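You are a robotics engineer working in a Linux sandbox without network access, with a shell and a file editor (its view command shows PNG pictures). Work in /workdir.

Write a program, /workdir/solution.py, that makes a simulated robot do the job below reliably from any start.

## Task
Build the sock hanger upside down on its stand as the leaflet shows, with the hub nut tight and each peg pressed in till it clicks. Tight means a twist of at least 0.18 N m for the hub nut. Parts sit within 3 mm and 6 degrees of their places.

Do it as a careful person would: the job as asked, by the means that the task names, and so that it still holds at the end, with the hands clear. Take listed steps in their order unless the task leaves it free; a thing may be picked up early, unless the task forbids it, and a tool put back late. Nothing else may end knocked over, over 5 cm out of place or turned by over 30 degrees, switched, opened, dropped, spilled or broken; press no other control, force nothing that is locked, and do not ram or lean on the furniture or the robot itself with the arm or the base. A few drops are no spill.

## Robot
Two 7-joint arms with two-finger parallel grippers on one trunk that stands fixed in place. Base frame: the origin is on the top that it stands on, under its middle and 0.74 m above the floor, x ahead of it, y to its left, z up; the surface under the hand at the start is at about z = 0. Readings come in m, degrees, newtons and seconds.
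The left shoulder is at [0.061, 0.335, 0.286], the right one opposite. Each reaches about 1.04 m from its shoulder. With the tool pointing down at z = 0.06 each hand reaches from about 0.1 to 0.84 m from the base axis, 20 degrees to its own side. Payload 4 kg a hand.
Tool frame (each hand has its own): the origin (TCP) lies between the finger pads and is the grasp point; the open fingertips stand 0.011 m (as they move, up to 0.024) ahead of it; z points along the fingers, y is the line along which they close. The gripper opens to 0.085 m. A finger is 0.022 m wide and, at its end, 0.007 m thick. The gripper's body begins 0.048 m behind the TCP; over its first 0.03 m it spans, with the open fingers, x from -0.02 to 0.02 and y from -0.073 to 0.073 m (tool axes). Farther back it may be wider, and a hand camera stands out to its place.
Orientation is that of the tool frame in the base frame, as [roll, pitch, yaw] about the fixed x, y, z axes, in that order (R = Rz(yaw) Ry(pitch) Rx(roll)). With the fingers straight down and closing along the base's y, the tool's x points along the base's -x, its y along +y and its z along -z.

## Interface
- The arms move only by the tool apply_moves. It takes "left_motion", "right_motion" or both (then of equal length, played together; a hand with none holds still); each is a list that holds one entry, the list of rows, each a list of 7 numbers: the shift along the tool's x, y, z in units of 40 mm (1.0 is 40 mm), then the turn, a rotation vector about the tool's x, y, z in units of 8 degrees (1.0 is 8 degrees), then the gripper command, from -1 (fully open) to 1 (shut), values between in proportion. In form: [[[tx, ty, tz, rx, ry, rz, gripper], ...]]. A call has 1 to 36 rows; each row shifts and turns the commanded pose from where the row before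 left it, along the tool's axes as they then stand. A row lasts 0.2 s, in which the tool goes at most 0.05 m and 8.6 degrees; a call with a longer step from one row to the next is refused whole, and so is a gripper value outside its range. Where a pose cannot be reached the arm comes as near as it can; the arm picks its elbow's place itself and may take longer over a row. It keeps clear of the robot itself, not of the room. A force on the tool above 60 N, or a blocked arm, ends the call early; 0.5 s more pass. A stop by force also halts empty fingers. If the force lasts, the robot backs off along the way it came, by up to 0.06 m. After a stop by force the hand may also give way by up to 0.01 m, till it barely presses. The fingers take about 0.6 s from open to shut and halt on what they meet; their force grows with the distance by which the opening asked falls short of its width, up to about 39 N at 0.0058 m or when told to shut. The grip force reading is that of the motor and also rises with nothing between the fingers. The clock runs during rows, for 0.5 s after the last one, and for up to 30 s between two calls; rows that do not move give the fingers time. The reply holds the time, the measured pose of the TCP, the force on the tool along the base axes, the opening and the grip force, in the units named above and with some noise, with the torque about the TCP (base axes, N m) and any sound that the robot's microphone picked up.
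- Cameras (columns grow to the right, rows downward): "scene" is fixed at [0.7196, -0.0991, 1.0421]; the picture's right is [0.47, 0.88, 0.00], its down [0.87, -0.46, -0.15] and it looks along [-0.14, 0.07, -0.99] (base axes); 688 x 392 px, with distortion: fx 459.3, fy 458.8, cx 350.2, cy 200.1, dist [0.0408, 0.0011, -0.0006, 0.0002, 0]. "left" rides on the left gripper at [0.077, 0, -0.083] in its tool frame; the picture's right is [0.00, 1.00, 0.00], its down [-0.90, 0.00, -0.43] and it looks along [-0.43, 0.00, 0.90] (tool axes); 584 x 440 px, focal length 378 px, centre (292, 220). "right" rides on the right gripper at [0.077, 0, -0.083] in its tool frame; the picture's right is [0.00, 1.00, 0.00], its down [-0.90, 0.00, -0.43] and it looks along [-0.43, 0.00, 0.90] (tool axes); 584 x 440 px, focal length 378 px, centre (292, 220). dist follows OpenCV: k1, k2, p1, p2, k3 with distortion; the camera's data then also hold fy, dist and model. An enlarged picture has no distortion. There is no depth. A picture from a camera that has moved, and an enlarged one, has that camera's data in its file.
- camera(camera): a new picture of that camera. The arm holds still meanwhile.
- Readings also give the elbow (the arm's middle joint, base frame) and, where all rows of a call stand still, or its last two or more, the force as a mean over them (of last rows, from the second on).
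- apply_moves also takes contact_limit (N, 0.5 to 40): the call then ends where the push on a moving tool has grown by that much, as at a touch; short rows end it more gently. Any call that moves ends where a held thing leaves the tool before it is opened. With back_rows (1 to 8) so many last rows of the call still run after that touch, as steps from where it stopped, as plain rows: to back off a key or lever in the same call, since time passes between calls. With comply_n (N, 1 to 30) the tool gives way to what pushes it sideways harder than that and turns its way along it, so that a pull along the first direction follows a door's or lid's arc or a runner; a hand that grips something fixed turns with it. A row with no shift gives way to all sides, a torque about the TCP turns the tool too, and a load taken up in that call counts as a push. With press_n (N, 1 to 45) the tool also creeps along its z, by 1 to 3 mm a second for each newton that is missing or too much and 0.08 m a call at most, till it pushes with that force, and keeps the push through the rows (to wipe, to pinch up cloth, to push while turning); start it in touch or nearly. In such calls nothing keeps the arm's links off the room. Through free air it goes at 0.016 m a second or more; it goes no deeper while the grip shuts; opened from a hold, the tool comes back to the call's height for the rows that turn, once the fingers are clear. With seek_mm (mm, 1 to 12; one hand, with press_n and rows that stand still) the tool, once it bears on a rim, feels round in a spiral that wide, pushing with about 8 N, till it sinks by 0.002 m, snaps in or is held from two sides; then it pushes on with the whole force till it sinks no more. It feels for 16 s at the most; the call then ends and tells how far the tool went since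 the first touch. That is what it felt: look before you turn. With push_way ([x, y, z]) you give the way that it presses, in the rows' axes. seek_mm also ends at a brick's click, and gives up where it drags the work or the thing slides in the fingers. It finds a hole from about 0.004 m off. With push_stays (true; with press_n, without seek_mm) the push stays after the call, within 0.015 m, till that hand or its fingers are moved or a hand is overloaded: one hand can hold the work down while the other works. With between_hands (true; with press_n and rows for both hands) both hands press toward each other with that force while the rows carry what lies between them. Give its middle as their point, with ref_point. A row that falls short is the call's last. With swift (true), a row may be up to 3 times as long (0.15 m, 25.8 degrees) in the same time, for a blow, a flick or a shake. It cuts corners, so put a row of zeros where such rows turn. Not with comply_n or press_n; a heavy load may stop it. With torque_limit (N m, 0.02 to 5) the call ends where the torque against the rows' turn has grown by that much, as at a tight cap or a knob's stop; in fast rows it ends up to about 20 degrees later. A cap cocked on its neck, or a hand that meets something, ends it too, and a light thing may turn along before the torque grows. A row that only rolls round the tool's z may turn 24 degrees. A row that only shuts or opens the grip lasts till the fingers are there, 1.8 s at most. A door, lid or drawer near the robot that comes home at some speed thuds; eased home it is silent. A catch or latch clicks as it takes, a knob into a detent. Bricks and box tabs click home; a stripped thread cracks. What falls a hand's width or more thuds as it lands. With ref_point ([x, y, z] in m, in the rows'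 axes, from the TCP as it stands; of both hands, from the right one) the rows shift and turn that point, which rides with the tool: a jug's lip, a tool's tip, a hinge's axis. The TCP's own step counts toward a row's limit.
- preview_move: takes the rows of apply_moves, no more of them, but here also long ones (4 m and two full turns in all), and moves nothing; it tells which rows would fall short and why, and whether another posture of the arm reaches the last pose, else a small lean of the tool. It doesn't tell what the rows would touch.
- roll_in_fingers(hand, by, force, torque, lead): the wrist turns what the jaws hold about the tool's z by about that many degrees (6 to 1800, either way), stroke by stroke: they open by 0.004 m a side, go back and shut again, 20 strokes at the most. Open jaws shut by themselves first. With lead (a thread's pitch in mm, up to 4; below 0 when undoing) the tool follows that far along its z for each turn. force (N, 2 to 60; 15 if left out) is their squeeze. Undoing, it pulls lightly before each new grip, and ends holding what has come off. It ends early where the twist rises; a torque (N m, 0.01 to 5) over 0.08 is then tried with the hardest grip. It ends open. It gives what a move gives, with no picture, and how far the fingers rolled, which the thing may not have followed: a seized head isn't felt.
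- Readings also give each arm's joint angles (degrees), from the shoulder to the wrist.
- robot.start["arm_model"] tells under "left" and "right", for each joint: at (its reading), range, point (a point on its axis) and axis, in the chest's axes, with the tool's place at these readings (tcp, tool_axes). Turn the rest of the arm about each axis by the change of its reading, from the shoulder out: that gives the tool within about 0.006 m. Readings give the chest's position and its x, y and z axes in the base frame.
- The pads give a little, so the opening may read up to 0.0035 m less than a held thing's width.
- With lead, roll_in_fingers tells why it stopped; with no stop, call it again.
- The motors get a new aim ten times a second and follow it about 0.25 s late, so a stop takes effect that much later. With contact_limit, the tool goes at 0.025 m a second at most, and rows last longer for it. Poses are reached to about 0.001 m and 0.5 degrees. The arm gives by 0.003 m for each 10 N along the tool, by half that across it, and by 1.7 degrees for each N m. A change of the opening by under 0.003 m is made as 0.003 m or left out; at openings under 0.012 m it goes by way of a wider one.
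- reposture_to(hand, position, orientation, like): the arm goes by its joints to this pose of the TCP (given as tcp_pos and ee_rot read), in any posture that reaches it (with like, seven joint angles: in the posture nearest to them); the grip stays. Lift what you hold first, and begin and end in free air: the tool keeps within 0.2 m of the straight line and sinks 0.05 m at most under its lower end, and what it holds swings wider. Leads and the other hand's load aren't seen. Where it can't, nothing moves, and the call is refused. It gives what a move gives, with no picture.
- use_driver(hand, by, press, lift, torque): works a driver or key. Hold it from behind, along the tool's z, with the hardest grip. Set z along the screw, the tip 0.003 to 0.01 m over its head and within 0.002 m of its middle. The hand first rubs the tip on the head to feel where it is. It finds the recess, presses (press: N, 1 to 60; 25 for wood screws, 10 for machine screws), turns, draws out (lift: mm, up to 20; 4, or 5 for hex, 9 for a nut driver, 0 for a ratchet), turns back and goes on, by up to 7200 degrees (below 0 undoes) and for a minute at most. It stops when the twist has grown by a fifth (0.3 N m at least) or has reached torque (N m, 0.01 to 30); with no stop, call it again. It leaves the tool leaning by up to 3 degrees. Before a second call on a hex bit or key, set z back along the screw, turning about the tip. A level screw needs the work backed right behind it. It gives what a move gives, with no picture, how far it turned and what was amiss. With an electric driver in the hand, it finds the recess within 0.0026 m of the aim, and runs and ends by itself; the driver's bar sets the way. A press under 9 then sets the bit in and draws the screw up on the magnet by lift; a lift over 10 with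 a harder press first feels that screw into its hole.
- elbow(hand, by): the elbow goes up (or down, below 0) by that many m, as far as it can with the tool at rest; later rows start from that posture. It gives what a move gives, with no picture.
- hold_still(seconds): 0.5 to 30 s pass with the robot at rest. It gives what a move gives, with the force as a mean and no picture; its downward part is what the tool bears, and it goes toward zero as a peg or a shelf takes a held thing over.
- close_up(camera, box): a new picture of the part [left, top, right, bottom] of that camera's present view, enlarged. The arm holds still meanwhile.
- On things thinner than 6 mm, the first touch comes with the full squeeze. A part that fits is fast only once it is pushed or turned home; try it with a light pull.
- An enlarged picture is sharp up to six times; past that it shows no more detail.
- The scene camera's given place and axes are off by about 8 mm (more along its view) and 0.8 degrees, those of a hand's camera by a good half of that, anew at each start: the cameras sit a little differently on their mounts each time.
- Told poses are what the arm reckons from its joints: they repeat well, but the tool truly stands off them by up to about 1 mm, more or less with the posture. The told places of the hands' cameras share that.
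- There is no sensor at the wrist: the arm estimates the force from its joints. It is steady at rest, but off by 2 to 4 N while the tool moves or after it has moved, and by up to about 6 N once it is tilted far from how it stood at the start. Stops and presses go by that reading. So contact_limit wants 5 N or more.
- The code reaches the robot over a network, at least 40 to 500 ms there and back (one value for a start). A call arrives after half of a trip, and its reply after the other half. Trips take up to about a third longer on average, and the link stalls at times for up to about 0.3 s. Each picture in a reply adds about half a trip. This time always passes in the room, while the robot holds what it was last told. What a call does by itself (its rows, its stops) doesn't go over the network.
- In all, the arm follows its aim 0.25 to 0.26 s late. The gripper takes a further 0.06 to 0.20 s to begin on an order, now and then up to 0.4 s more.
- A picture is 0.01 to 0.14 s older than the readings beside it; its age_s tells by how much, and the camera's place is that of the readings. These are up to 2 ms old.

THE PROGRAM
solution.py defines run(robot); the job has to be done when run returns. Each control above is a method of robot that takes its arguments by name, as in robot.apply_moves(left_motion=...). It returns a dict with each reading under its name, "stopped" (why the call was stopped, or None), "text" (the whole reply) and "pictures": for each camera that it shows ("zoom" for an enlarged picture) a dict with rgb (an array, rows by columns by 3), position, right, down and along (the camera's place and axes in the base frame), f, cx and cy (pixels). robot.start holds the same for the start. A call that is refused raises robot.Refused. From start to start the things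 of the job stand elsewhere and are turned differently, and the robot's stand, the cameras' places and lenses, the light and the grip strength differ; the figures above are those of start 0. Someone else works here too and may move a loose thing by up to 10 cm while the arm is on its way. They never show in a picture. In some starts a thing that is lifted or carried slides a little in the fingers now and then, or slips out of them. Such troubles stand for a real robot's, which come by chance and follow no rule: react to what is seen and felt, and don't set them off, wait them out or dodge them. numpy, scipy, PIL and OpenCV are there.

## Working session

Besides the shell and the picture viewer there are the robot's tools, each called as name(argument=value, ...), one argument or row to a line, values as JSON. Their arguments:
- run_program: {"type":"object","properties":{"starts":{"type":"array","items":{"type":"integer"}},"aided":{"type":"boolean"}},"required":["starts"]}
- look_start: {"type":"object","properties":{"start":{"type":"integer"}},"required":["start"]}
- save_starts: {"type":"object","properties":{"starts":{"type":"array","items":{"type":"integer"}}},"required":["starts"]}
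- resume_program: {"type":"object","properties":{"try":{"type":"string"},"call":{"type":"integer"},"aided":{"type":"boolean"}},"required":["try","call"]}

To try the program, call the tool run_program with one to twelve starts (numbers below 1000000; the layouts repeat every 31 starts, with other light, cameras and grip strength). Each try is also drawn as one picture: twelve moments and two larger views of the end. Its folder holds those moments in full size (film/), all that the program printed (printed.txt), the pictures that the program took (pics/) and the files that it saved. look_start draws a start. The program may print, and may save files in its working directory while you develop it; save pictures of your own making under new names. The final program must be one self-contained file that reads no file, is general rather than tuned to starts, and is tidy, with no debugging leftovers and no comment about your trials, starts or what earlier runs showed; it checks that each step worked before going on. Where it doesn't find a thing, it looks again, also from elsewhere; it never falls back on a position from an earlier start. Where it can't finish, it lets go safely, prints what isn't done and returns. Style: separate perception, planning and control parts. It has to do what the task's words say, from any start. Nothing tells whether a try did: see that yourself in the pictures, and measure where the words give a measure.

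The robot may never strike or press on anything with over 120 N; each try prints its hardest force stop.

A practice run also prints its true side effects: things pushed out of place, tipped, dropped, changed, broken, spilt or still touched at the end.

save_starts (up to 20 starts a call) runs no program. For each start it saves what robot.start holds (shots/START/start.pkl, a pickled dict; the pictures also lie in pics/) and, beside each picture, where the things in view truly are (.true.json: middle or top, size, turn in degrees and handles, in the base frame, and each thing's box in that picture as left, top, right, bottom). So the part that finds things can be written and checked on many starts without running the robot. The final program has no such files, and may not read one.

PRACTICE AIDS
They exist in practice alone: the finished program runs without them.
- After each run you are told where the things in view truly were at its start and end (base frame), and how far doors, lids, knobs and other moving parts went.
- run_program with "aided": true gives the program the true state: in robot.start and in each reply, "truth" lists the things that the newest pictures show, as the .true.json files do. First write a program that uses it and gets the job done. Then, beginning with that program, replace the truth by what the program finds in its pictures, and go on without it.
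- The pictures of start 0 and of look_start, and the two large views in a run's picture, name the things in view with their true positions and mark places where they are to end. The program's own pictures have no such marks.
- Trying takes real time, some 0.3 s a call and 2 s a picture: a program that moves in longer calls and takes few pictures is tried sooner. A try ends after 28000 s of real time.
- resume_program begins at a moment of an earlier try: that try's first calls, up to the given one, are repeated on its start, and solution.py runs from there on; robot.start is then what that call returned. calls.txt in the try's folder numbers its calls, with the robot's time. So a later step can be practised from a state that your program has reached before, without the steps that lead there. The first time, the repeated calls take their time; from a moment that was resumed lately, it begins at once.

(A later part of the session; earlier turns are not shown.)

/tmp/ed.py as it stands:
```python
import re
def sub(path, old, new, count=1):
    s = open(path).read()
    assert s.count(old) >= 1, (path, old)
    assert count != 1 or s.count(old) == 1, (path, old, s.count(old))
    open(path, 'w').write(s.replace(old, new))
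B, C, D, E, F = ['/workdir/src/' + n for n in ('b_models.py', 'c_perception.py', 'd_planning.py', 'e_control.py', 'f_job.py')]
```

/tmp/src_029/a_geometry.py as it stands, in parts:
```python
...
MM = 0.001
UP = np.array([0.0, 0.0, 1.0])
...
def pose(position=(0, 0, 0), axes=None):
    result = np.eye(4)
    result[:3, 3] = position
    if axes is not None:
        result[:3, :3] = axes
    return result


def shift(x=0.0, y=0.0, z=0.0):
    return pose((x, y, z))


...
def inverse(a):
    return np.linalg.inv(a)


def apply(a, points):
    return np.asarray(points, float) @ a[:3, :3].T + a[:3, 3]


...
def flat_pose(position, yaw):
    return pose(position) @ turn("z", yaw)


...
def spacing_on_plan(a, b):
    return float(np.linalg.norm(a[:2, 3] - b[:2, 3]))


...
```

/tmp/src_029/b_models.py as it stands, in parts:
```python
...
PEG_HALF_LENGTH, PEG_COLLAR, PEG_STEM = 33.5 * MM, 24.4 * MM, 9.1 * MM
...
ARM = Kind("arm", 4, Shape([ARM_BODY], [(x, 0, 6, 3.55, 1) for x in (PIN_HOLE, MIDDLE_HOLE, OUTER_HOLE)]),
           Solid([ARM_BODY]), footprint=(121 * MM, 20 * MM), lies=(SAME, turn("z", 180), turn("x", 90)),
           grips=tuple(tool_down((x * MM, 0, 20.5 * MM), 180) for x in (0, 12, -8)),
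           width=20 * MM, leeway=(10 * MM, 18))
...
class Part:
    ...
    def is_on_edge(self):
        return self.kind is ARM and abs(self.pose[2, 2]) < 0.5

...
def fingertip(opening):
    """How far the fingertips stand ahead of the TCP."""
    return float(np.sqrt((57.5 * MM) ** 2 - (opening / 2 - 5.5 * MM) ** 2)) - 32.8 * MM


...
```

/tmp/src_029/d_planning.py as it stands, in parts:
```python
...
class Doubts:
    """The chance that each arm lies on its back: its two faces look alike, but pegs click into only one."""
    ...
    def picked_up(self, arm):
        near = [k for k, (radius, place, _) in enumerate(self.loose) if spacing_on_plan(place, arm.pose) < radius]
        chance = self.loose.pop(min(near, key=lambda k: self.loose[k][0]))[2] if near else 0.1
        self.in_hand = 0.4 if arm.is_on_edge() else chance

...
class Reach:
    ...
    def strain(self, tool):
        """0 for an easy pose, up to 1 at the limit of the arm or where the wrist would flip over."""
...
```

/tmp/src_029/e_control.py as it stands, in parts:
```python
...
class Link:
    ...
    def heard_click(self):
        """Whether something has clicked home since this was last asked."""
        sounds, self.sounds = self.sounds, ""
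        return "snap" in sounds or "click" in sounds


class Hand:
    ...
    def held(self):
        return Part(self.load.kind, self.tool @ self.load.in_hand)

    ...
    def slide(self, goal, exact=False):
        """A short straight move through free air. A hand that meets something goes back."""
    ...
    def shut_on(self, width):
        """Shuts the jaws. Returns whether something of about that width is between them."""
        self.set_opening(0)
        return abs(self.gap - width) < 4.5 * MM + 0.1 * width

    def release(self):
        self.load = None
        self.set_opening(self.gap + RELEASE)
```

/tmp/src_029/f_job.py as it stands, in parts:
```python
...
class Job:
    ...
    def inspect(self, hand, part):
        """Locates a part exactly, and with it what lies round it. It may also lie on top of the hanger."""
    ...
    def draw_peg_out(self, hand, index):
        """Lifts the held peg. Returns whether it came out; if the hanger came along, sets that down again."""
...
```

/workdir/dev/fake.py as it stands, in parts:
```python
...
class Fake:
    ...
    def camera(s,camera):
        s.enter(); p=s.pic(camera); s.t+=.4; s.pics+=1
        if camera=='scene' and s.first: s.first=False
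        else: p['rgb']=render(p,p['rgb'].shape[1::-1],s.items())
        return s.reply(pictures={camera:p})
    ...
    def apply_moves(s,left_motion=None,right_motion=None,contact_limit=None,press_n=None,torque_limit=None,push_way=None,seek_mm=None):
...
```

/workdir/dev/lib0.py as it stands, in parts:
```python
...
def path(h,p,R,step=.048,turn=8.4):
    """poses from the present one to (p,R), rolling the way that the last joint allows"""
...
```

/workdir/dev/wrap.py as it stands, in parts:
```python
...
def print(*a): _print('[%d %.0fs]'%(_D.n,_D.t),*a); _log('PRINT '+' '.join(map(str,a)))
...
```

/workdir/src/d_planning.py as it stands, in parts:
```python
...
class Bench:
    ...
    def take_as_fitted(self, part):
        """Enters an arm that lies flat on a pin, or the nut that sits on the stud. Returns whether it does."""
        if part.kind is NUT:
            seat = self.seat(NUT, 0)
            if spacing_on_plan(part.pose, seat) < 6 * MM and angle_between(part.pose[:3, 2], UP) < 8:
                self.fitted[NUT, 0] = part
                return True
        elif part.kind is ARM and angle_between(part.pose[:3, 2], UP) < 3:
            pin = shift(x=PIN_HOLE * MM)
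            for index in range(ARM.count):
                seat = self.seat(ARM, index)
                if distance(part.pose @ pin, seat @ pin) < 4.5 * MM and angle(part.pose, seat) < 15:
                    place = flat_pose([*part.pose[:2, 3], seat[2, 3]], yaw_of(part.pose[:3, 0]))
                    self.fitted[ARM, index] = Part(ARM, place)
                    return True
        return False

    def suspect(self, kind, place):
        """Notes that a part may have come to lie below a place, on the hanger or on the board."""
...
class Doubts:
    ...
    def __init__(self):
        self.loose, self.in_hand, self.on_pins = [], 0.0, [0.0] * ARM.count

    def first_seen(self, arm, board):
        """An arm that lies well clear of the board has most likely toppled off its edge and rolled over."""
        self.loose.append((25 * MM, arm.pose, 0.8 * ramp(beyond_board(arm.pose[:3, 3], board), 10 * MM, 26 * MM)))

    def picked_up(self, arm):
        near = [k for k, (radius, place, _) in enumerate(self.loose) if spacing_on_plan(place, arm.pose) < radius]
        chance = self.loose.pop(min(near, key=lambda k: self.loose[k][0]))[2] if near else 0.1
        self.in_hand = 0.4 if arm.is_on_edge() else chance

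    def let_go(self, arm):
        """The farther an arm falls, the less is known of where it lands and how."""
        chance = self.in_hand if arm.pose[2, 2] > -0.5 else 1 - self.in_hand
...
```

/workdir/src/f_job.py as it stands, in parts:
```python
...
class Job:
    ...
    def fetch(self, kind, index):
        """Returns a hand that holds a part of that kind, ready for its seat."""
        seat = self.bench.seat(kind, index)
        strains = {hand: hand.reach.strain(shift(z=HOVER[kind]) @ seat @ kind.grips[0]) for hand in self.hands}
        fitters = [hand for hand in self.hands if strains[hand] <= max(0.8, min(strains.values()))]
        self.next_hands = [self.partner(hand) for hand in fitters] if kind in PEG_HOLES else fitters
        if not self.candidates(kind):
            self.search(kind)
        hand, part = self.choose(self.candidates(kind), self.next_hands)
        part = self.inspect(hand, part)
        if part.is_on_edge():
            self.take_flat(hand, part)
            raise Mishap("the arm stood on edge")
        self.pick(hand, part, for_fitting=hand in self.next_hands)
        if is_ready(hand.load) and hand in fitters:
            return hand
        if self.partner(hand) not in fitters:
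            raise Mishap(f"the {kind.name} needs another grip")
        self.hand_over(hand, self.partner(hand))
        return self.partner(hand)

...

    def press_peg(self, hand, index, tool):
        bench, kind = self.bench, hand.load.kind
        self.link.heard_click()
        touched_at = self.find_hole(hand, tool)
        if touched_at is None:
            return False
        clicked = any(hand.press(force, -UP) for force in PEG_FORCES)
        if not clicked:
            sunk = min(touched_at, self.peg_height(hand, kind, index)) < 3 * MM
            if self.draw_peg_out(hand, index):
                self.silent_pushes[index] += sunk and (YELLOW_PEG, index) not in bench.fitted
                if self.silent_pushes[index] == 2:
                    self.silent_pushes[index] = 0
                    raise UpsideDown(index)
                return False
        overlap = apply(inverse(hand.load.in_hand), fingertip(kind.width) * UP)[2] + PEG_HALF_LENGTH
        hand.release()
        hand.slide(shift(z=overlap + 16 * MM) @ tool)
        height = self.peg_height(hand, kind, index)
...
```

View /workdir/pics/m.png

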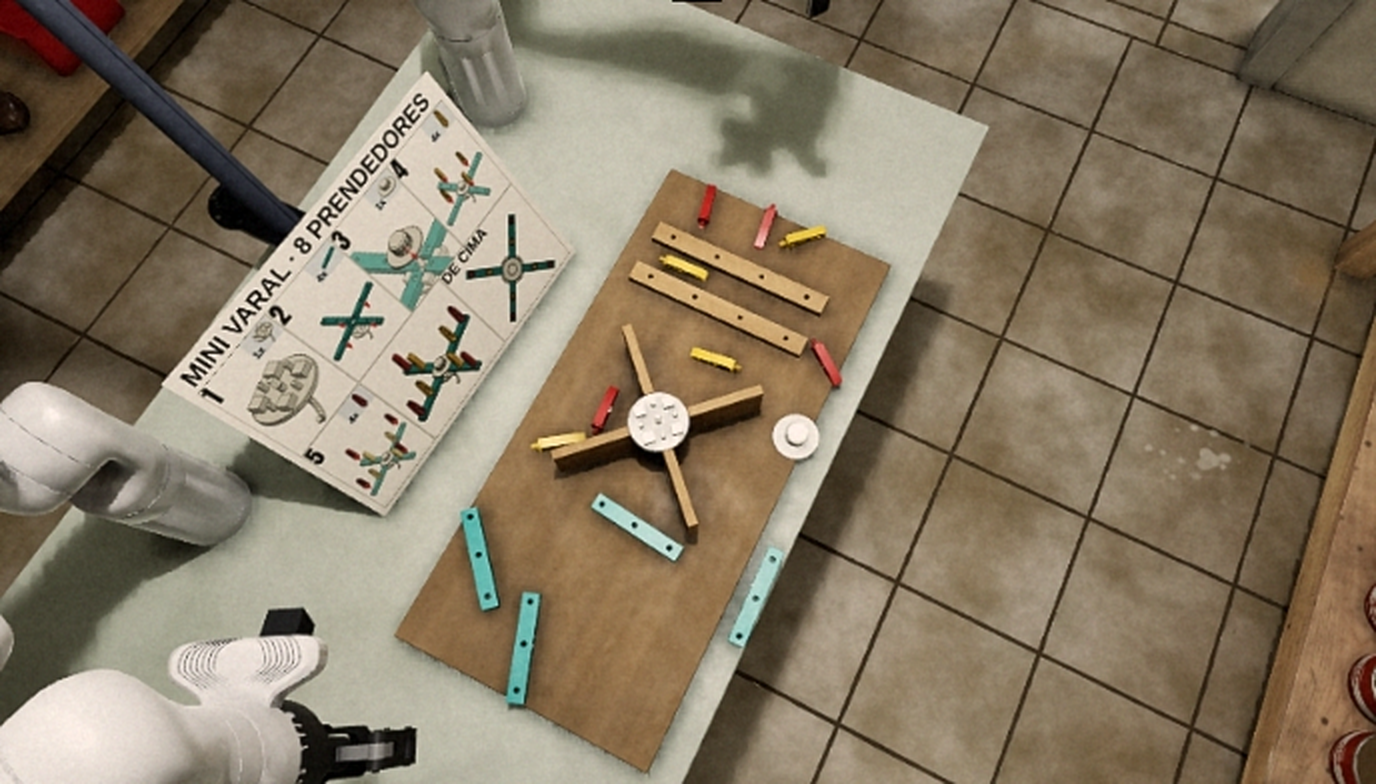

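```bash
cd /workdir; grep -n "def find_parts" -B75 -A60 src/c_perception.py
```

```text
269-    def unpack(x):
270-        placed = board @ flat_pose(x[6:9], x[9])
271-        return mount @ twist(x[:6]), placed, placed @ HUB_ON_BOARD @ flat_pose((x[10], x[11], 0), x[12])
272-
273-    def locals_of(x):
274-        correction, *placed = unpack(x)
275-        return [inverse(correction) @ left @ place for left in lefts for place in placed]
276-
277-    spread = [5 * MM] * 3 + [0.6] * 3 + [6 * MM, 6 * MM, 3 * MM, 1.0] + [0.5 * MM, 0.5 * MM, 2.0]
278-    x, score = fit_edges(sights, locals_of, spread, (16, 12, 9, 6, 4, 3, 2, 1.5, 1, 0.7))
279-    return (*unpack(x), score)
280-
281-
282-# ----- Loose parts -----
283-
284-def colour_maps(tones, on_board, on_pale_wood):
285-    """For each kind of part, how much each pixel has its colour, from 0 to 1.
286-
287-    The lit wood of the board serves to take out the colour cast of light and camera.
288-    The rails and the stand look yellowish in glare, so a peg on them must be a deeper yellow.
289-    """
290-    chroma, brightness = -np.diff(np.log(tones + 6), axis=2), tones.max(axis=2)
291-    wood = chroma[on_board & (brightness > 100)]
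292-    if len(wood) > 500:
293-        chroma = chroma - np.median(wood, axis=0) + np.float32((0.35, 0.5))
294-    warm, sunny, lit = chroma[..., 0], chroma[..., 1], ramp(brightness, 22, 36)
295-    golden = sunny + 0.14 * ramp(brightness, 190, 250)
296-    deep = ramp(golden - 0.27 * on_pale_wood, 0.38, 0.5)
297-    return {ARM: lit * ramp(warm, -0.04, -0.2) * ramp(sunny, 0.55, 0.4),
298-            NUT: ramp(brightness, 60, 100) * ramp(np.hypot(warm - 0.12, sunny - 0.17), 0.28, 0.18),
299-            YELLOW_PEG: lit * ramp(golden - 1.9 * warm, 0.08, 0.22) * deep * ramp(warm, -0.1, 0),
300-            RED_PEG: lit * ramp(warm - sunny, 0.12, 0.35) * ramp(sunny, 0.6, 0.45)}
301-
302-
303-def find_bars(patch, footprint, step):
304-    """Rectangles of the given size in a map of one colour, as (row, column, yaw, support)."""
305-    length, width = np.divide(footprint, step)
306-    _, labels, stats, _ = cv2.connectedComponentsWithStats((patch > 0.4).astype(np.uint8))
307-    patch = patch * ((stats[labels, cv2.CC_STAT_AREA] < 6 * length * width) | (labels == 0))
308-    yaws = range(0, 180, 6)
309-    supports = np.array([cv2.filter2D(patch, -1, inner - 0.5 * outer, borderType=cv2.BORDER_CONSTANT)
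310-                         for inner, outer in (bar_kernel(*footprint, 5 * MM, yaw, step) for yaw in yaws)])
311-    best = supports.max(axis=0)
312-    peaks = np.argwhere((best > 0.33) & (best >= cv2.dilate(best, np.ones((3, 3)))))
313-    unclaimed, bars = patch.copy(), []
314-    for row, column in sorted(peaks, key=lambda peak: -best[tuple(peak)]):
315-        yaw = yaws[supports[:, row, column].argmax()]
316-        outline = cv2.boxPoints(((float(column), float(row)), (length + 2, width + 1), yaw)).round().astype(np.int32)
317-        inside = cv2.fillConvexPoly(np.zeros(patch.shape, np.uint8), outline, 1) > 0
318-        if unclaimed[inside].sum() > 0.6 * patch[inside].sum():
319-            bars.append((row, column, yaw, float(best[row, column])))
320-            unclaimed[inside] = 0
321-    return bars
322-
323-
324-def find_discs(patch, tones, usable, step):
325-    """White discs of the nut's size, lighter than what lies round them, as (row, column, yaw, support)."""
326-    half = int(34 * MM / step)
327-    y, x = np.mgrid[-half:half + 1, -half:half + 1] * step
328-    radius = np.hypot(x, y) + 1e-9
329-    disc = (radius < 26 * MM) / np.float32((radius < 26 * MM).sum())
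330-    light = cv2.GaussianBlur(np.log(tones[..., 2] + 20), (0, 0), 0.8)
331-    slope_x, slope_y = (cv2.Sobel(light, cv2.CV_32F, *order) for order in ((1, 0), (0, 1)))
332-    weight = cv2.erode(usable, np.ones((5, 5))) / (np.hypot(slope_x, slope_y) + 0.15)
333-    rims = []
334-    for yaw in range(0, 360, 45):
335-        arc = np.exp(-0.5 * ((radius - 29 * MM) / (1.5 * MM)) ** 2)
336-        arc *= np.abs(wrap(np.degrees(np.arctan2(y, x)) - yaw)) <= 22.5
337-        cos, sin = heading(yaw)[:2]
338-        rims.append(-cv2.filter2D((slope_x * cos + slope_y * sin) * weight, -1, arc / arc.sum()))
339-    support = np.sort(rims, axis=0)[1:5].mean(axis=0) * ramp(cv2.filter2D(patch, -1, disc), 0.4, 0.8)
340-    peaks = (support > 0.45) & (support >= cv2.dilate(support, np.ones((half, half))))
341-    return [(row, column, 0.0, float(support[row, column])) for row, column in np.argwhere(peaks)]
342-
343-
344:def find_parts(view, board, hidden_by, fitted=(), level=ON_BOARD):
345-    """Rough places of the loose parts in a view, taken to have their middles on the given level."""
346-    plan = Plan(view, board @ shift(y=0.04, z=level), 0.52, 0.3, 2 * MM)
347-    tones = plan.draw(cv2.GaussianBlur(view.tones, (0, 0), max(0.5, 0.6 * MM * view.focal[0] / view.eye[2])))
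348-    usable = plan.draw(view.open_area(hidden_by))
349-    on_board = plan.draw(view.open_area([Solid([SLAB]).at(board)])) < 0.5
350-    on_pale_wood = 1 - cv2.erode(plan.draw(view.open_area([PALE_WOOD.at(board)])), np.ones((3, 3)))
351-    parts = []
352-    for kind, colour in colour_maps(tones, on_board & (usable > 0.5), on_pale_wood).items():
353-        patch = colour * usable * plan.draw(view.open_area([part.solid() for part in fitted if part.kind is kind]))
354-        if kind is NUT:
355-            hits = find_discs(patch, tones, usable, plan.step)
356-        else:
357-            hits = find_bars(patch, kind.footprint, plan.step)
358-        parts += [Part(kind, plan.pose_at(*place) @ kind.lies[0], support) for *place, support in hits]
359-    return parts
360-
361-
362-def free_fall(shape, place, ground):
363-    """How far a shape could drop from a place; below 0 where it is sunk into the ground."""
364-    gap = shape.gap(place, ground)
365-    if gap < -3 * MM:
366-        return gap
367-    for drop in np.arange(3, 20, 3) * MM:
368-        lowered = shape.gap(shift(z=-drop) @ place, ground)
369-        if lowered < min(gap, 0) - 1 * MM:
370-            return drop + lowered
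371-    return 18 * MM
372-
373-
374-def is_at_rest(part, ground):
375-    """Whether a part can lie so: not sunk into the ground and, if it lies high, neither afloat nor on edge."""
376-    fall = free_fall(part.kind.shape, part.pose, ground.near(part.pose[:3, 3], 0.15))
377-    is_shaky = fall > 9 * MM or part.is_on_edge()
378-    return fall > (-5 * MM if part.kind in PEG_HOLES else -3 * MM) and not (is_shaky and part.lies_high())
379-
380-
381-def are_rivals(one, other, eye):
382-    """Whether two fitted parts cannot both be real: they overlap, or stem from one patch of the picture."""
383-    in_line = any(a.solid().hides(b.pose[None, :3, 3], eye)[0] for a, b in ((one, other), (other, one)))
384-    return one.solid().gap(other.solid()) < -5 * MM or (in_line and one.kind is other.kind)
385-
386-
387-def locate(views, rough, ground, hidden_by=()):
388-    """Tries the ways in which a roughly placed part may lie, fits the best and sets it on the ground."""
389-    kind, level, eye = rough.kind, rough.level_frame(), views[0].eye
390-    ground = ground.near(level[:3, 3], 0.15)
391-    # A peg is so slim that its size in the picture tells its height only roughly.
392-    doubt = 10 * MM if kind in PEG_HOLES else 4 * MM
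393-
394-    def lifted(place, rise):
395-        return pose((place[:3, 3] - eye) * rise / (place[2, 3] - eye[2])) @ place
396-
397-    def fit(guess, spread, reaches, axes=None):
398-        place, score = fit_pose(views, kind.shape, guess, spread, reaches, hidden_by, axes)
399-        in_sight, in_all = (edge_count(views[0], kind.shape, place, screens) for screens in (hidden_by, ()))
400-        return place, score * min(in_sight / (0.4 * in_all + 1), 1)
401-
402-    slides = [slide for slide in sorted(range(-48, 49, 8), key=abs) if abs(slide) * MM < 0.4 * kind.footprint[0]]
403-    rounds = [[lifted(level @ shift(x=slide * MM), rise * MM) for rise in (0, -11)] for slide in slides]
404-    rounds.insert(1, [lifted(level, -2 * MM) @ turn(axis, tip) for axis in "xy" for tip in (15, -15)])
```

```bash
cd /workdir; cp solution.py /tmp/solution_029.py; cat > solution.py <<'E'
import numpy as np
def run(robot):
    s = robot.start
    side = min(("left", "right"), key=lambda k: s[f"{k}_finger_gap"])
    def show(tag, r):
        print(tag, np.round(r[f"{side}_tcp_pos"], 4), np.round(r[f"{side}_ee_rot"], 1), np.round(r[f"{side}_ft_force"], 1), r[f"{side}_finger_gap"], r.get("heard"), r.get("stopped"))
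    show("start", s)
    def move(rows):
        return robot.apply_moves(**{f"{side}_motion": [rows]})
    robot.camera(camera=side)
    for k in range(3):
        rows = []
        for way in (1, -1, -1, 1) * 3:
            rows.append([0, 0, -0.35 / 40, 0, 0, way * 1.0, 1])
        r = move(rows)
        show(f"twist {k}", r)
        robot.camera(camera=side)
    r = move([[0, 0, -5 / 40, 0, 0, 0, 1]] * 2)
    show("up", r)
    robot.camera(camera=side)
    robot.camera(camera="scene")
E
```

```text
(no output)
```

resume_program(
  try="030_start245",
  call=327,
)

```text
start 245: the program ran to its end; ended at 890 s after 10 calls; force stops 0; side effects: octopus yellow1 is still touched; picture: runs/031_start245/film.png
truly, at the start (base frame, m): hanger arm middle [0.696, -0.132, 0.006], turned 92.0 degrees; hanger arm middle [0.533, -0.125, 0.018], turned -6.0 degrees; hanger arm middle [0.482, -0.304, 0.018], turned -69.0 degrees; hanger arm middle [0.385, -0.24, 0.018], turned -47.0 degrees; swivel peg middle [0.397, -0.075, 0.019], turned 37.0 degrees; swivel peg middle [0.428, -0.014, 0.019], turned 96.0 degrees; swivel peg middle [0.548, 0.319, 0.019], turned 47.0 degrees; swivel peg middle [0.648, 0.171, 0.019], turned -36.0 degrees; swivel peg middle [0.425, 0.208, 0.019], turned 5.0 degrees; swivel peg middle [0.413, 0.304, 0.019], turned 104.0 degrees; swivel peg middle [0.524, 0.109, 0.019], turned -175.0 degrees; swivel peg middle [0.497, 0.313, 0.019], turned -83.0 degrees; hub nut middle [0.656, 0.065, 0.023], turned 153.0 degrees; hanger hub middle [0.505, -0.01, 0.055], turned 135.0 degrees; sock hanger leaflet middle [0.171, -0.031, 0.133], turned 86.0 degrees; hanger work board middle [0.505, -0.01, 0.038], turned 90.0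 degrees
truly, at the end (base frame, m): hanger arm middle [0.553, 0.039, 0.095], turned 46.0 degrees; hanger arm middle [0.453, 0.039, 0.09], turned 135.0 degrees; hanger arm middle [0.452, -0.061, 0.086], turned -136.0 degrees; hanger arm middle [0.553, -0.063, 0.09], turned -46.0 degrees; swivel peg middle [0.398, -0.015, 0.02], turned 149.0 degrees; swivel peg middle [0.489, -0.168, 0.02], turned -161.0 degrees; swivel peg middle [0.551, 0.037, 0.128], turned -134.0 degrees; swivel peg middle [0.648, 0.171, 0.019], turned -36.0 degrees; swivel peg middle [0.425, 0.208, 0.019], turned 5.0 degrees; swivel peg middle [0.413, 0.304, 0.019], turned 104.0 degrees; swivel peg middle [0.454, 0.035, 0.121], turned 135.0 degrees; swivel peg middle [0.498, 0.313, 0.019], turned -83.0 degrees; hub nut middle [0.503, -0.012, 0.107], turned 26.0 degrees; hanger hub middle [0.505, -0.01, 0.063], turned 135.0 degrees; hanger work board middle [0.505, -0.01, 0.038], turned 90.0 degrees; sock hanger leaflet middle [0.171, -0.031, 0.133], turned 86.0 degrees
start [0.5546 0.0412 0.1147] [-180.     0.2   45.7] [ 1.4 -0.4  8.1] 0.012 None None
twist 0 [0.5545 0.0412 0.1148] [179.9   0.2  45.5] [2.6 2.1 0.3] 0.012 None None
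twist 1 [0.5547 0.0411 0.1163] [179.8   0.3  45.6] [ 3.5  1.2 -3.1] 0.012 None None
twist 2 [0.5544 0.0411 0.1197] [179.9   0.6  45.6] [ 0.9  3.2 -1.4] 0.012 None None
up [0.5536 0.0404 0.1302] [179.9   0.8  45.6] [-0.2  1.6 -1.9] 0.012 None None
```

```bash
cd /workdir; cp /tmp/solution_029.py solution.py; ls runs/031_start245/pics | tail -14; ls runs/031_start245 runs/031_start245/film
```

```text
369_zoom.json
369_zoom.png
370_right.json
370_right.png
372_right.json
372_right.png
374_right.json
374_right.png
376_right.json
376_right.png
378_right.json
378_right.png
379_scene.json
379_scene.png
runs/031_start245:
calls.txt
film
film.png
pics
printed.txt
solution.py

runs/031_start245/film:
00_0s.png
01_27s.png
02_64s.png
03_88s.png
04_140s.png
05_195s.png
06_230s.png
07_311s.png
08_397s.png
09_612s.png
10_759s.png
11_890s.png
```

View /workdir/runs/031_start245/film.png

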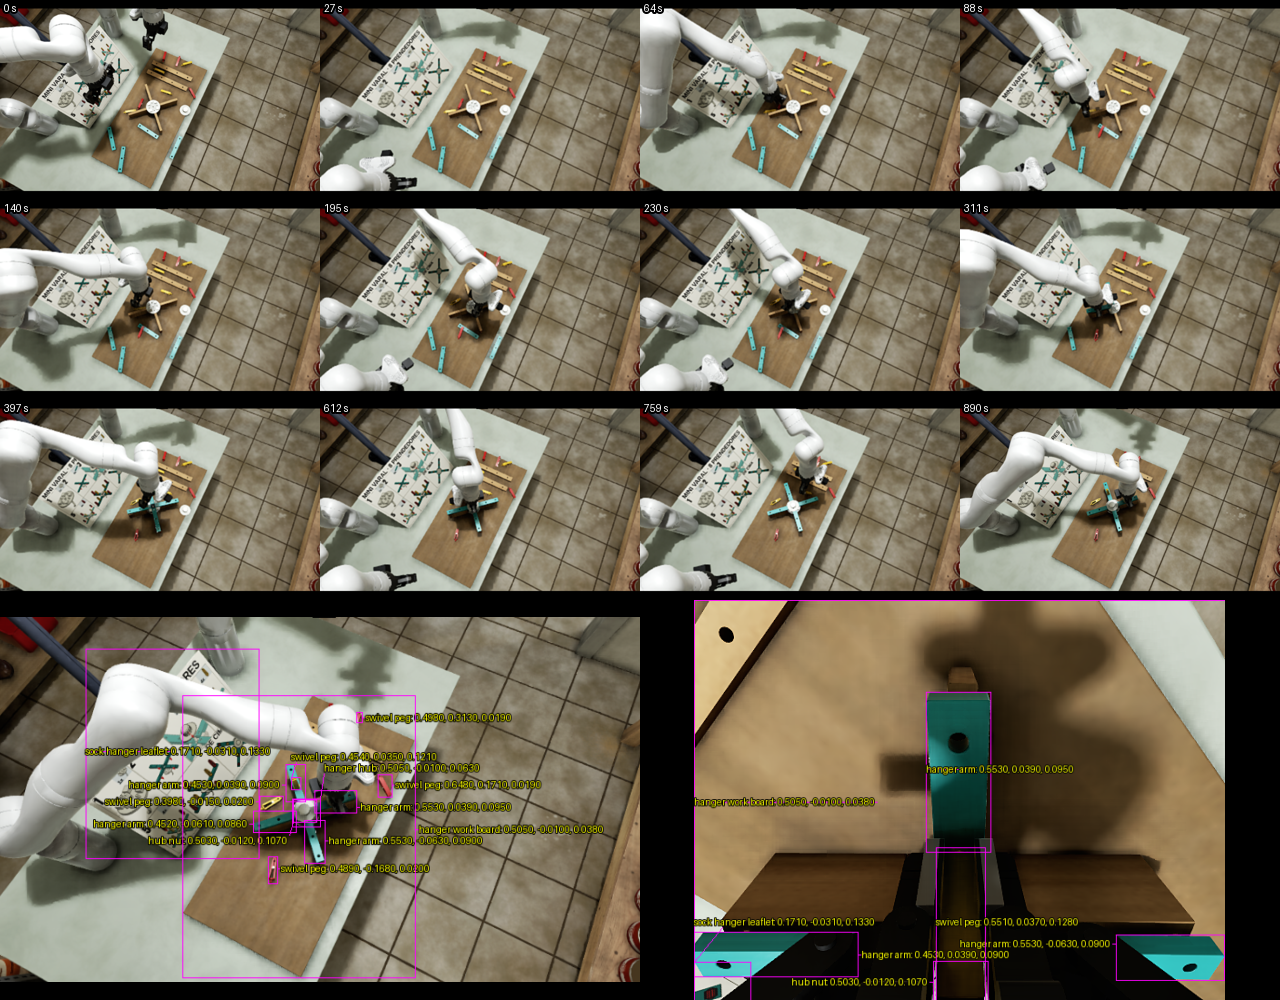

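```bash
cd /workdir; cat > solution.py <<'E'
import numpy as np
def run(robot):
    s = robot.start
    side = min(("left", "right"), key=lambda k: s[f"{k}_finger_gap"])
    def show(tag, r):
        print(tag, np.round(r[f"{side}_tcp_pos"], 4), np.round(r[f"{side}_ee_rot"], 1), np.round(r[f"{side}_ft_force"], 1), r[f"{side}_finger_gap"], r.get("heard"), r.get("stopped"))
    show("start", s)
    def move(rows):
        return robot.apply_moves(**{f"{side}_motion": [rows]})
    g = 1 - 2 * 0.026 / 0.085
    show("unload", move([[0, 0, -4 / 40, 0, 0, 0, 1]]))
    show("open", move([[0, 0, 0, 0, 0, 0, g]]))
    show("rise", move([[0, 0, -8 / 40, 0, 0, 0, g]] * 2))
    robot.camera(camera=side)
    show("shut", move([[0, 0, 0, 0, 0, 0, 1]]))
    show("up", move([[0, 0, -5 / 40, 0, 0, 0, 1]] * 2))
    robot.camera(camera=side)
    show("up", move([[0, 0, -5 / 40, 0, 0, 0, 1]] * 1))
    robot.camera(camera=side)
E
```

```text
(no output)
```

resume_program(
  try="030_start245",
  call=327,
)

```text
start 245: the program ran to its end; ended at 885 s after 9 calls; force stops 0; side effects: octopus yellow1 is still touched; picture: runs/032_start245/film.png
truly, at the start (base frame, m): hanger arm middle [0.696, -0.132, 0.006], turned 92.0 degrees; hanger arm middle [0.533, -0.125, 0.018], turned -6.0 degrees; hanger arm middle [0.482, -0.304, 0.018], turned -69.0 degrees; hanger arm middle [0.385, -0.24, 0.018], turned -47.0 degrees; swivel peg middle [0.397, -0.075, 0.019], turned 37.0 degrees; swivel peg middle [0.428, -0.014, 0.019], turned 96.0 degrees; swivel peg middle [0.548, 0.319, 0.019], turned 47.0 degrees; swivel peg middle [0.648, 0.171, 0.019], turned -36.0 degrees; swivel peg middle [0.425, 0.208, 0.019], turned 5.0 degrees; swivel peg middle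 [0.413, 0.304, 0.019], turned 104.0 degrees; swivel peg middle [0.524, 0.109, 0.019], turned -175.0 degrees; swivel peg middle [0.497, 0.313, 0.019], turned -83.0 degrees; hub nut middle [0.656, 0.065, 0.023], turned 153.0 degrees; hanger hub middle [0.505, -0.01, 0.055], turned 135.0 degrees; sock hanger leaflet middle [0.171, -0.031, 0.133], turned 86.0 degrees; hanger work board middle [0.505, -0.01, 0.038], turned 90.0 degrees
truly, at the end (base frame, m): hanger arm middle [0.554, 0.04, 0.082], turned 46.0 degrees; hanger arm middle [0.454, 0.04, 0.082], turned 135.0 degrees; hanger arm middle [0.453, -0.06, 0.082], turned -136.0 degrees; hanger arm middle [0.554, -0.062, 0.082], turned -46.0 degrees; swivel peg middle [0.398, -0.014, 0.02], turned 149.0 degrees; swivel peg middle [0.49, -0.168, 0.02], turned -161.0 degrees; swivel peg middle [0.553, 0.038, 0.128], turned -134.0 degrees; swivel peg middle [0.648, 0.171, 0.019], turned -36.0 degrees; swivel peg middle [0.414, 0.304, 0.019], turned 104.0 degrees; swivel peg middle [0.457, 0.037, 0.113], turned 135.0 degrees; swivel peg middle [0.498, 0.313, 0.019], turned -83.0 degrees; hub nut middle [0.504, -0.01, 0.098], turned 26.0 degrees; hanger hub middle [0.504, -0.01, 0.055], turned 135.0 degrees; hanger work board middle [0.505, -0.01, 0.038], turned 90.0 degrees; sock hanger leaflet middle [0.171, -0.031, 0.133], turned 86.0 degrees
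start [0.5548 0.0412 0.1146] [180.    0.2  45.7] [ 1.4 -0.4  8.1] 0.012 None None
unload [0.5546 0.0414 0.1147] [180.    0.2  45.7] [3.9 0.9 2. ] 0.012 None None
open [0.5545 0.0415 0.1144] [180.    0.2  45.7] [-0.4 -2.7  1. ] 0.026 None None
rise [0.5531 0.0387 0.1303] [-179.9    0.6   45.7] [-0.5 -0.9  0. ] 0.026 None None
shut [0.5531 0.0388 0.1298] [-179.9    0.7   45.7] [-0.7 -0.8  0.4] 0.012 None None
up [0.5532 0.0386 0.1399] [-179.9    0.7   45.7] [-0.1 -1.4 -1.2] 0.012 None None
up [0.5538 0.0389 0.145 ] [-179.9    0.7   45.6] [-1.6 -0.4 -1.8] 0.012 None None
```

```bash
cd /workdir; cp /tmp/solution_029.py solution.py
```

```text
(no output)
```

```bash
cd /workdir; cat > /tmp/e31.py <<'E'
import sys; sys.path.insert(0,'/tmp')
from ed import *
sub(D,'''        self.loose, self.in_hand, self.on_pins = [], 0.0, [0.0] * ARM.count

    def first_seen(self, arm, board):
        """An arm that lies well clear of the board has most likely toppled off its edge and rolled over."""
        self.loose.append(''','''        self.loose, self.in_hand, self.on_pins = [], 0.0, [0.0] * ARM.count
        self.unseen = ARM.count

    def entries_near(self, arm):
        return [k for k, (radius, place, _) in enumerate(self.loose) if spacing_on_plan(place, arm.pose) < radius]

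    def is_new(self, arm):
        return self.unseen > 0 and not self.entries_near(arm)

    def first_seen(self, arm, board):
        """An arm that lies well clear of the board has most likely toppled off its edge and rolled over."""
        self.unseen -= 1
        self.loose.append(''')
sub(D,'''        near = [k for k, (radius, place, _) in enumerate(self.loose) if spacing_on_plan(place, arm.pose) < radius]
        chance''','''        near = self.entries_near(arm)
        chance''')
sub(F,'''        part = self.inspect(hand, part)
        if part.is_on_edge():''','''        part = self.inspect(hand, part)
        if kind is ARM and self.doubts.is_new(part):
            self.doubts.first_seen(part, self.bench.board)
        if part.is_on_edge():''')
sub(F,'''    def press_peg(self, hand, index, tool):
        bench, kind = self.bench, hand.load.kind
        self.link.heard_click()
''','''    def grip_anew(self, hand, tool):
        """Lets go of a peg that binds in its hole and takes it again without strain. Returns whether it is held."""
        load = hand.load
        hand.release()
        hand.slide(shift(z=6 * MM) @ tool)
        hand.slide(tool, exact=True)
        hand.load = load if hand.shut_on(load.width) else None
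        return hand.load is not None

    def press_peg(self, hand, index, tool):
        bench, kind = self.bench, hand.load.kind
        overlap = apply(inverse(hand.load.in_hand), fingertip(kind.width) * UP)[2] + PEG_HALF_LENGTH
        self.link.heard_click()
''')
sub(F,'''            if self.draw_peg_out(hand, index):
                self.silent''','''            if self.draw_peg_out(hand, index) or (self.grip_anew(hand, tool) and self.draw_peg_out(hand, index)):
                self.silent''')
sub(F,'''                return False
        overlap = apply(inverse(hand.load.in_hand), fingertip(kind.width) * UP)[2] + PEG_HALF_LENGTH
        hand.release()''','''                return False
        hand.release()''')
E
python /tmp/e31.py; diff -r /tmp/src_029 src; cat src/*.py > solution.py; (cd dev; python lint.py); cat dev/build.sh
sed -i 's/return self.unseen > 0 and not self.entries_near(arm)/return False/' solution.py; grep -n "def is_new" -A1 solution.py
```

```text
diff -r /tmp/src_029/d_planning.py src/d_planning.py
130a131,137
>         self.unseen = ARM.count
> 
>     def entries_near(self, arm):
>         return [k for k, (radius, place, _) in enumerate(self.loose) if spacing_on_plan(place, arm.pose) < radius]
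> 
>     def is_new(self, arm):
>         return self.unseen > 0 and not self.entries_near(arm)
133a141
>         self.unseen -= 1
137c145
<         near = [k for k, (radius, place, _) in enumerate(self.loose) if spacing_on_plan(place, arm.pose) < radius]
---
>         near = self.entries_near(arm)
diff -r /tmp/src_029/f_job.py src/f_job.py
472a473,474
>         if kind is ARM and self.doubts.is_new(part):
>             self.doubts.first_seen(part, self.bench.board)
859a862,870
>     def grip_anew(self, hand, tool):
>         """Lets go of a peg that binds in its hole and takes it again without strain. Returns whether it is held."""
>         load = hand.load
>         hand.release()
>         hand.slide(shift(z=6 * MM) @ tool)
>         hand.slide(tool, exact=True)
>         hand.load = load if hand.shut_on(load.width) else None
>         return hand.load is not None
> 
861a873
>         overlap = apply(inverse(hand.load.in_hand), fingertip(kind.width) * UP)[2] + PEG_HALF_LENGTH
869c881
<             if self.draw_peg_out(hand, index):
---
>             if self.draw_peg_out(hand, index) or (self.grip_anew(hand, tool) and self.draw_peg_out(hand, index)):
875d886
<         overlap = apply(inverse(hand.load.in_hand), fingertip(kind.width) * UP)[2] + PEG_HALF_LENGTH
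unused top ['run']
unused def run
unused local start_nut {'_index'}
long []
#!/bin/bash
# dev build: source + logging wrapper + optional extra from stdin args
cd /workdir; cat src/*.py dev/wrap.py "$@" > solution.py; python -c "import ast;ast.parse(open('/workdir/solution.py').read())"
1013:    def is_new(self, arm):
1014-        return False
```

run_program(
  starts=[245],
)

```text
start 245: the program ran to its end; ended at 1765 s after 720 calls; force stops 0; side effects: none; picture: runs/033_start245/film.png
truly, at the start (base frame, m): hanger arm middle [0.696, -0.132, 0.006], turned 92.0 degrees; hanger arm middle [0.533, -0.125, 0.018], turned -6.0 degrees; hanger arm middle [0.482, -0.304, 0.018], turned -69.0 degrees; hanger arm middle [0.385, -0.24, 0.018], turned -47.0 degrees; swivel peg middle [0.397, -0.075, 0.019], turned 37.0 degrees; swivel peg middle [0.428, -0.014, 0.019], turned 96.0 degrees; swivel peg middle [0.548, 0.319, 0.019], turned 47.0 degrees; swivel peg middle [0.648, 0.171, 0.019], turned -36.0 degrees; swivel peg middle [0.425, 0.208, 0.019], turned 5.0 degrees; swivel peg middle [0.413, 0.304, 0.019], turned 104.0 degrees; swivel peg middle [0.524, 0.109, 0.019], turned -175.0 degrees; swivel peg middle [0.497, 0.313, 0.019], turned -83.0 degrees; hub nut middle [0.656, 0.065, 0.023], turned 153.0 degrees; hanger hub middle [0.505, -0.01, 0.055], turned 135.0 degrees; sock hanger leaflet middle [0.171, -0.031, 0.133], turned 86.0 degrees; hanger work board middle [0.505, -0.01, 0.038], turned 90.0 degrees
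truly, at the end (base frame, m): hanger arm middle [0.556, 0.039, 0.082], turned 44.0 degrees; hanger arm middle [0.555, -0.061, 0.082], turned -46.0 degrees; hanger arm middle [0.455, 0.041, 0.082], turned 135.0 degrees; hanger arm middle [0.454, -0.061, 0.082], turned -135.0 degrees; swivel peg middle [0.552, -0.059, 0.113], turned 134.0 degrees; swivel peg middle [0.422, -0.094, 0.113], turned -135.0 degrees; swivel peg middle [0.457, 0.039, 0.113], turned 135.0 degrees; swivel peg middle [0.422, 0.074, 0.113], turned 134.0 degrees; swivel peg middle [0.457, -0.058, 0.113], turned -135.0 degrees; swivel peg middle [0.589, 0.072, 0.113], turned 44.0 degrees; swivel peg middle [0.553, 0.037, 0.113], turned 45.0 degrees; swivel peg middle [0.587, -0.095, 0.113], turned 135.0 degrees; hub nut middle [0.504, -0.01, 0.098], turned 173.0 degrees
Fitted arm 1 of 4.
Fitted arm 2 of 4.
Fitted arm 3 of 4.
Fitted arm 4 of 4.
Fitted hub nut 1 of 1.
The hub nut is tight.
Fitted yellow peg 1 of 4.
Undoing the nut: arm 4 lies upside down.
Fitted hub nut 1 of 1.
The hub nut is tight.
Fitted yellow peg 2 of 4.
Fitted yellow peg 3 of 4.
Fitted yellow peg 4 of 4.
Fitted red peg 1 of 4.
Fitted red peg 2 of 4.
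Fitted red peg 3 of 4.
Fitted red peg 4 of 4.
The sock hanger is built.
```

```bash
cd /workdir; cat runs/033_start245/printed.txt
```

```text
Fitted arm 1 of 4.
Fitted arm 2 of 4.
Fitted arm 3 of 4.
Fitted arm 4 of 4.
Fitted hub nut 1 of 1.
The hub nut is tight.
Fitted yellow peg 1 of 4.
Undoing the nut: arm 4 lies upside down.
Fitted hub nut 1 of 1.
The hub nut is tight.
Fitted yellow peg 2 of 4.
Fitted yellow peg 3 of 4.
Fitted yellow peg 4 of 4.
Fitted red peg 1 of 4.
Fitted red peg 2 of 4.
Fitted red peg 3 of 4.
Fitted red peg 4 of 4.
The sock hanger is built.
```

```bash
cd /workdir; cp /tmp/solution_029.py solution.py; md5sum solution.py runs/030_start245/solution.py; cat src/*.py | md5sum; uptime; nproc
for r in runs/033_start245 runs/032_start245 runs/031_start245 runs/030_start2{17,39,42,45,46,47} runs/029_start{196,197,198,199,212}; do echo "$r first $(find $r -type f -printf '%TH:%TM\n' | sort | head -1) last $(find $r -type f -printf '%TH:%TM\n' | sort | tail -1) calls $(wc -l < $r/calls.txt)"; done
```

```text
545a19af01edbb8b4448ff9ea0c5e984  solution.py
545a19af01edbb8b4448ff9ea0c5e984  runs/030_start245/solution.py
198c531c15407b9442962aed7bffaca2  -
 18:12:02 up 22:13,  0 users,  load average: 0.00, 0.01, 0.00
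2
runs/033_start245 first 00:00 last 18:03 calls 720
runs/032_start245 first 00:00 last 16:57 calls 336
runs/031_start245 first 00:00 last 16:53 calls 337
runs/030_start217 first 00:00 last 16:09 calls 753
runs/030_start239 first 00:00 last 15:34 calls 465
runs/030_start242 first 00:00 last 15:45 calls 632
runs/030_start245 first 00:00 last 15:47 calls 558
runs/030_start246 first 00:00 last 15:38 calls 502
runs/030_start247 first 00:00 last 15:43 calls 643
runs/029_start196 first 00:00 last 14:20 calls 471
runs/029_start197 first 00:00 last 14:37 calls 526
runs/029_start198 first 00:00 last 14:41 calls 564
runs/029_start199 first 00:00 last 14:27 calls 493
runs/029_start212 first 00:00 last 14:26 calls 489
```

View /workdir/runs/033_start245/film.png

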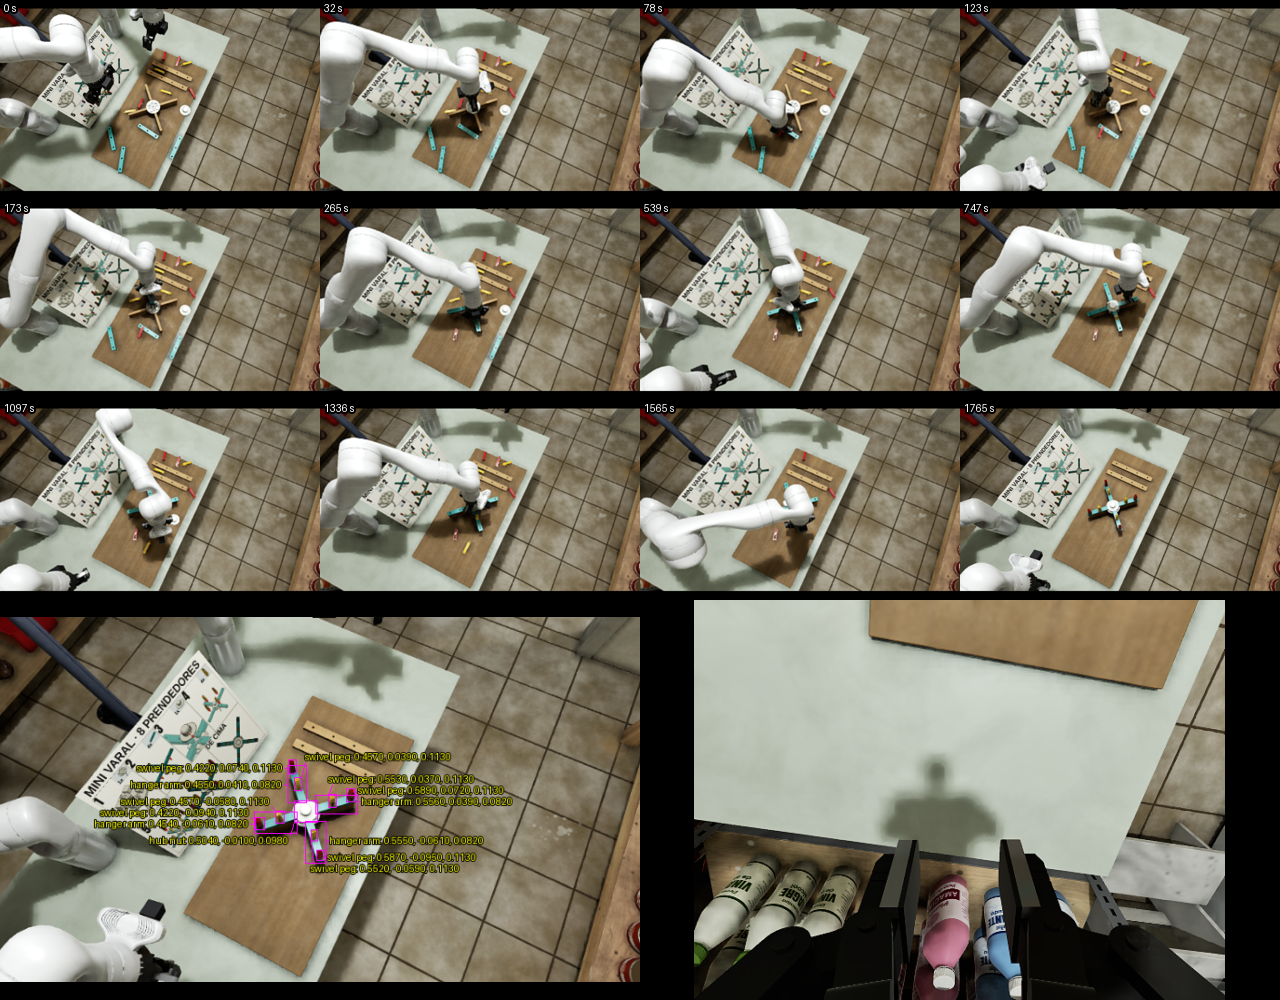

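```bash
cd /workdir; cat src/*.py > solution.py; diff runs/033_start245/solution.py solution.py; python - <<'E'
import solution as S, numpy as np
board=S.flat_pose([0.505,-0.01,0],90)
arm=lambda x,y,z,yaw:S.Part(S.ARM,S.flat_pose([x,y,z],yaw))
d=S.Doubts()
for a in (arm(.482,-.304,.018,-69),arm(.385,-.24,.018,-47)): d.first_seen(a,board)
for a in (arm(.482,-.304,.018,-69),arm(.533,-.125,.018,-6),arm(.696,-.132,.006,92),arm(.72,.1,.006,0)):
    new=d.is_new(a)
    if new: d.first_seen(a,board)
    d.picked_up(a); print(a.pose[:2,3],new,round(float(d.in_hand),2))
E
md5sum solution.py
```

```text
1014c1014
<         return False
---
>         return self.unseen > 0 and not self.entries_near(arm)
[ 0.482 -0.304] False 0.0
[ 0.533 -0.125] True 0.0
[ 0.696 -0.132] True 0.8
[0.72 0.1 ] False 0.1
198c531c15407b9442962aed7bffaca2  solution.py
```

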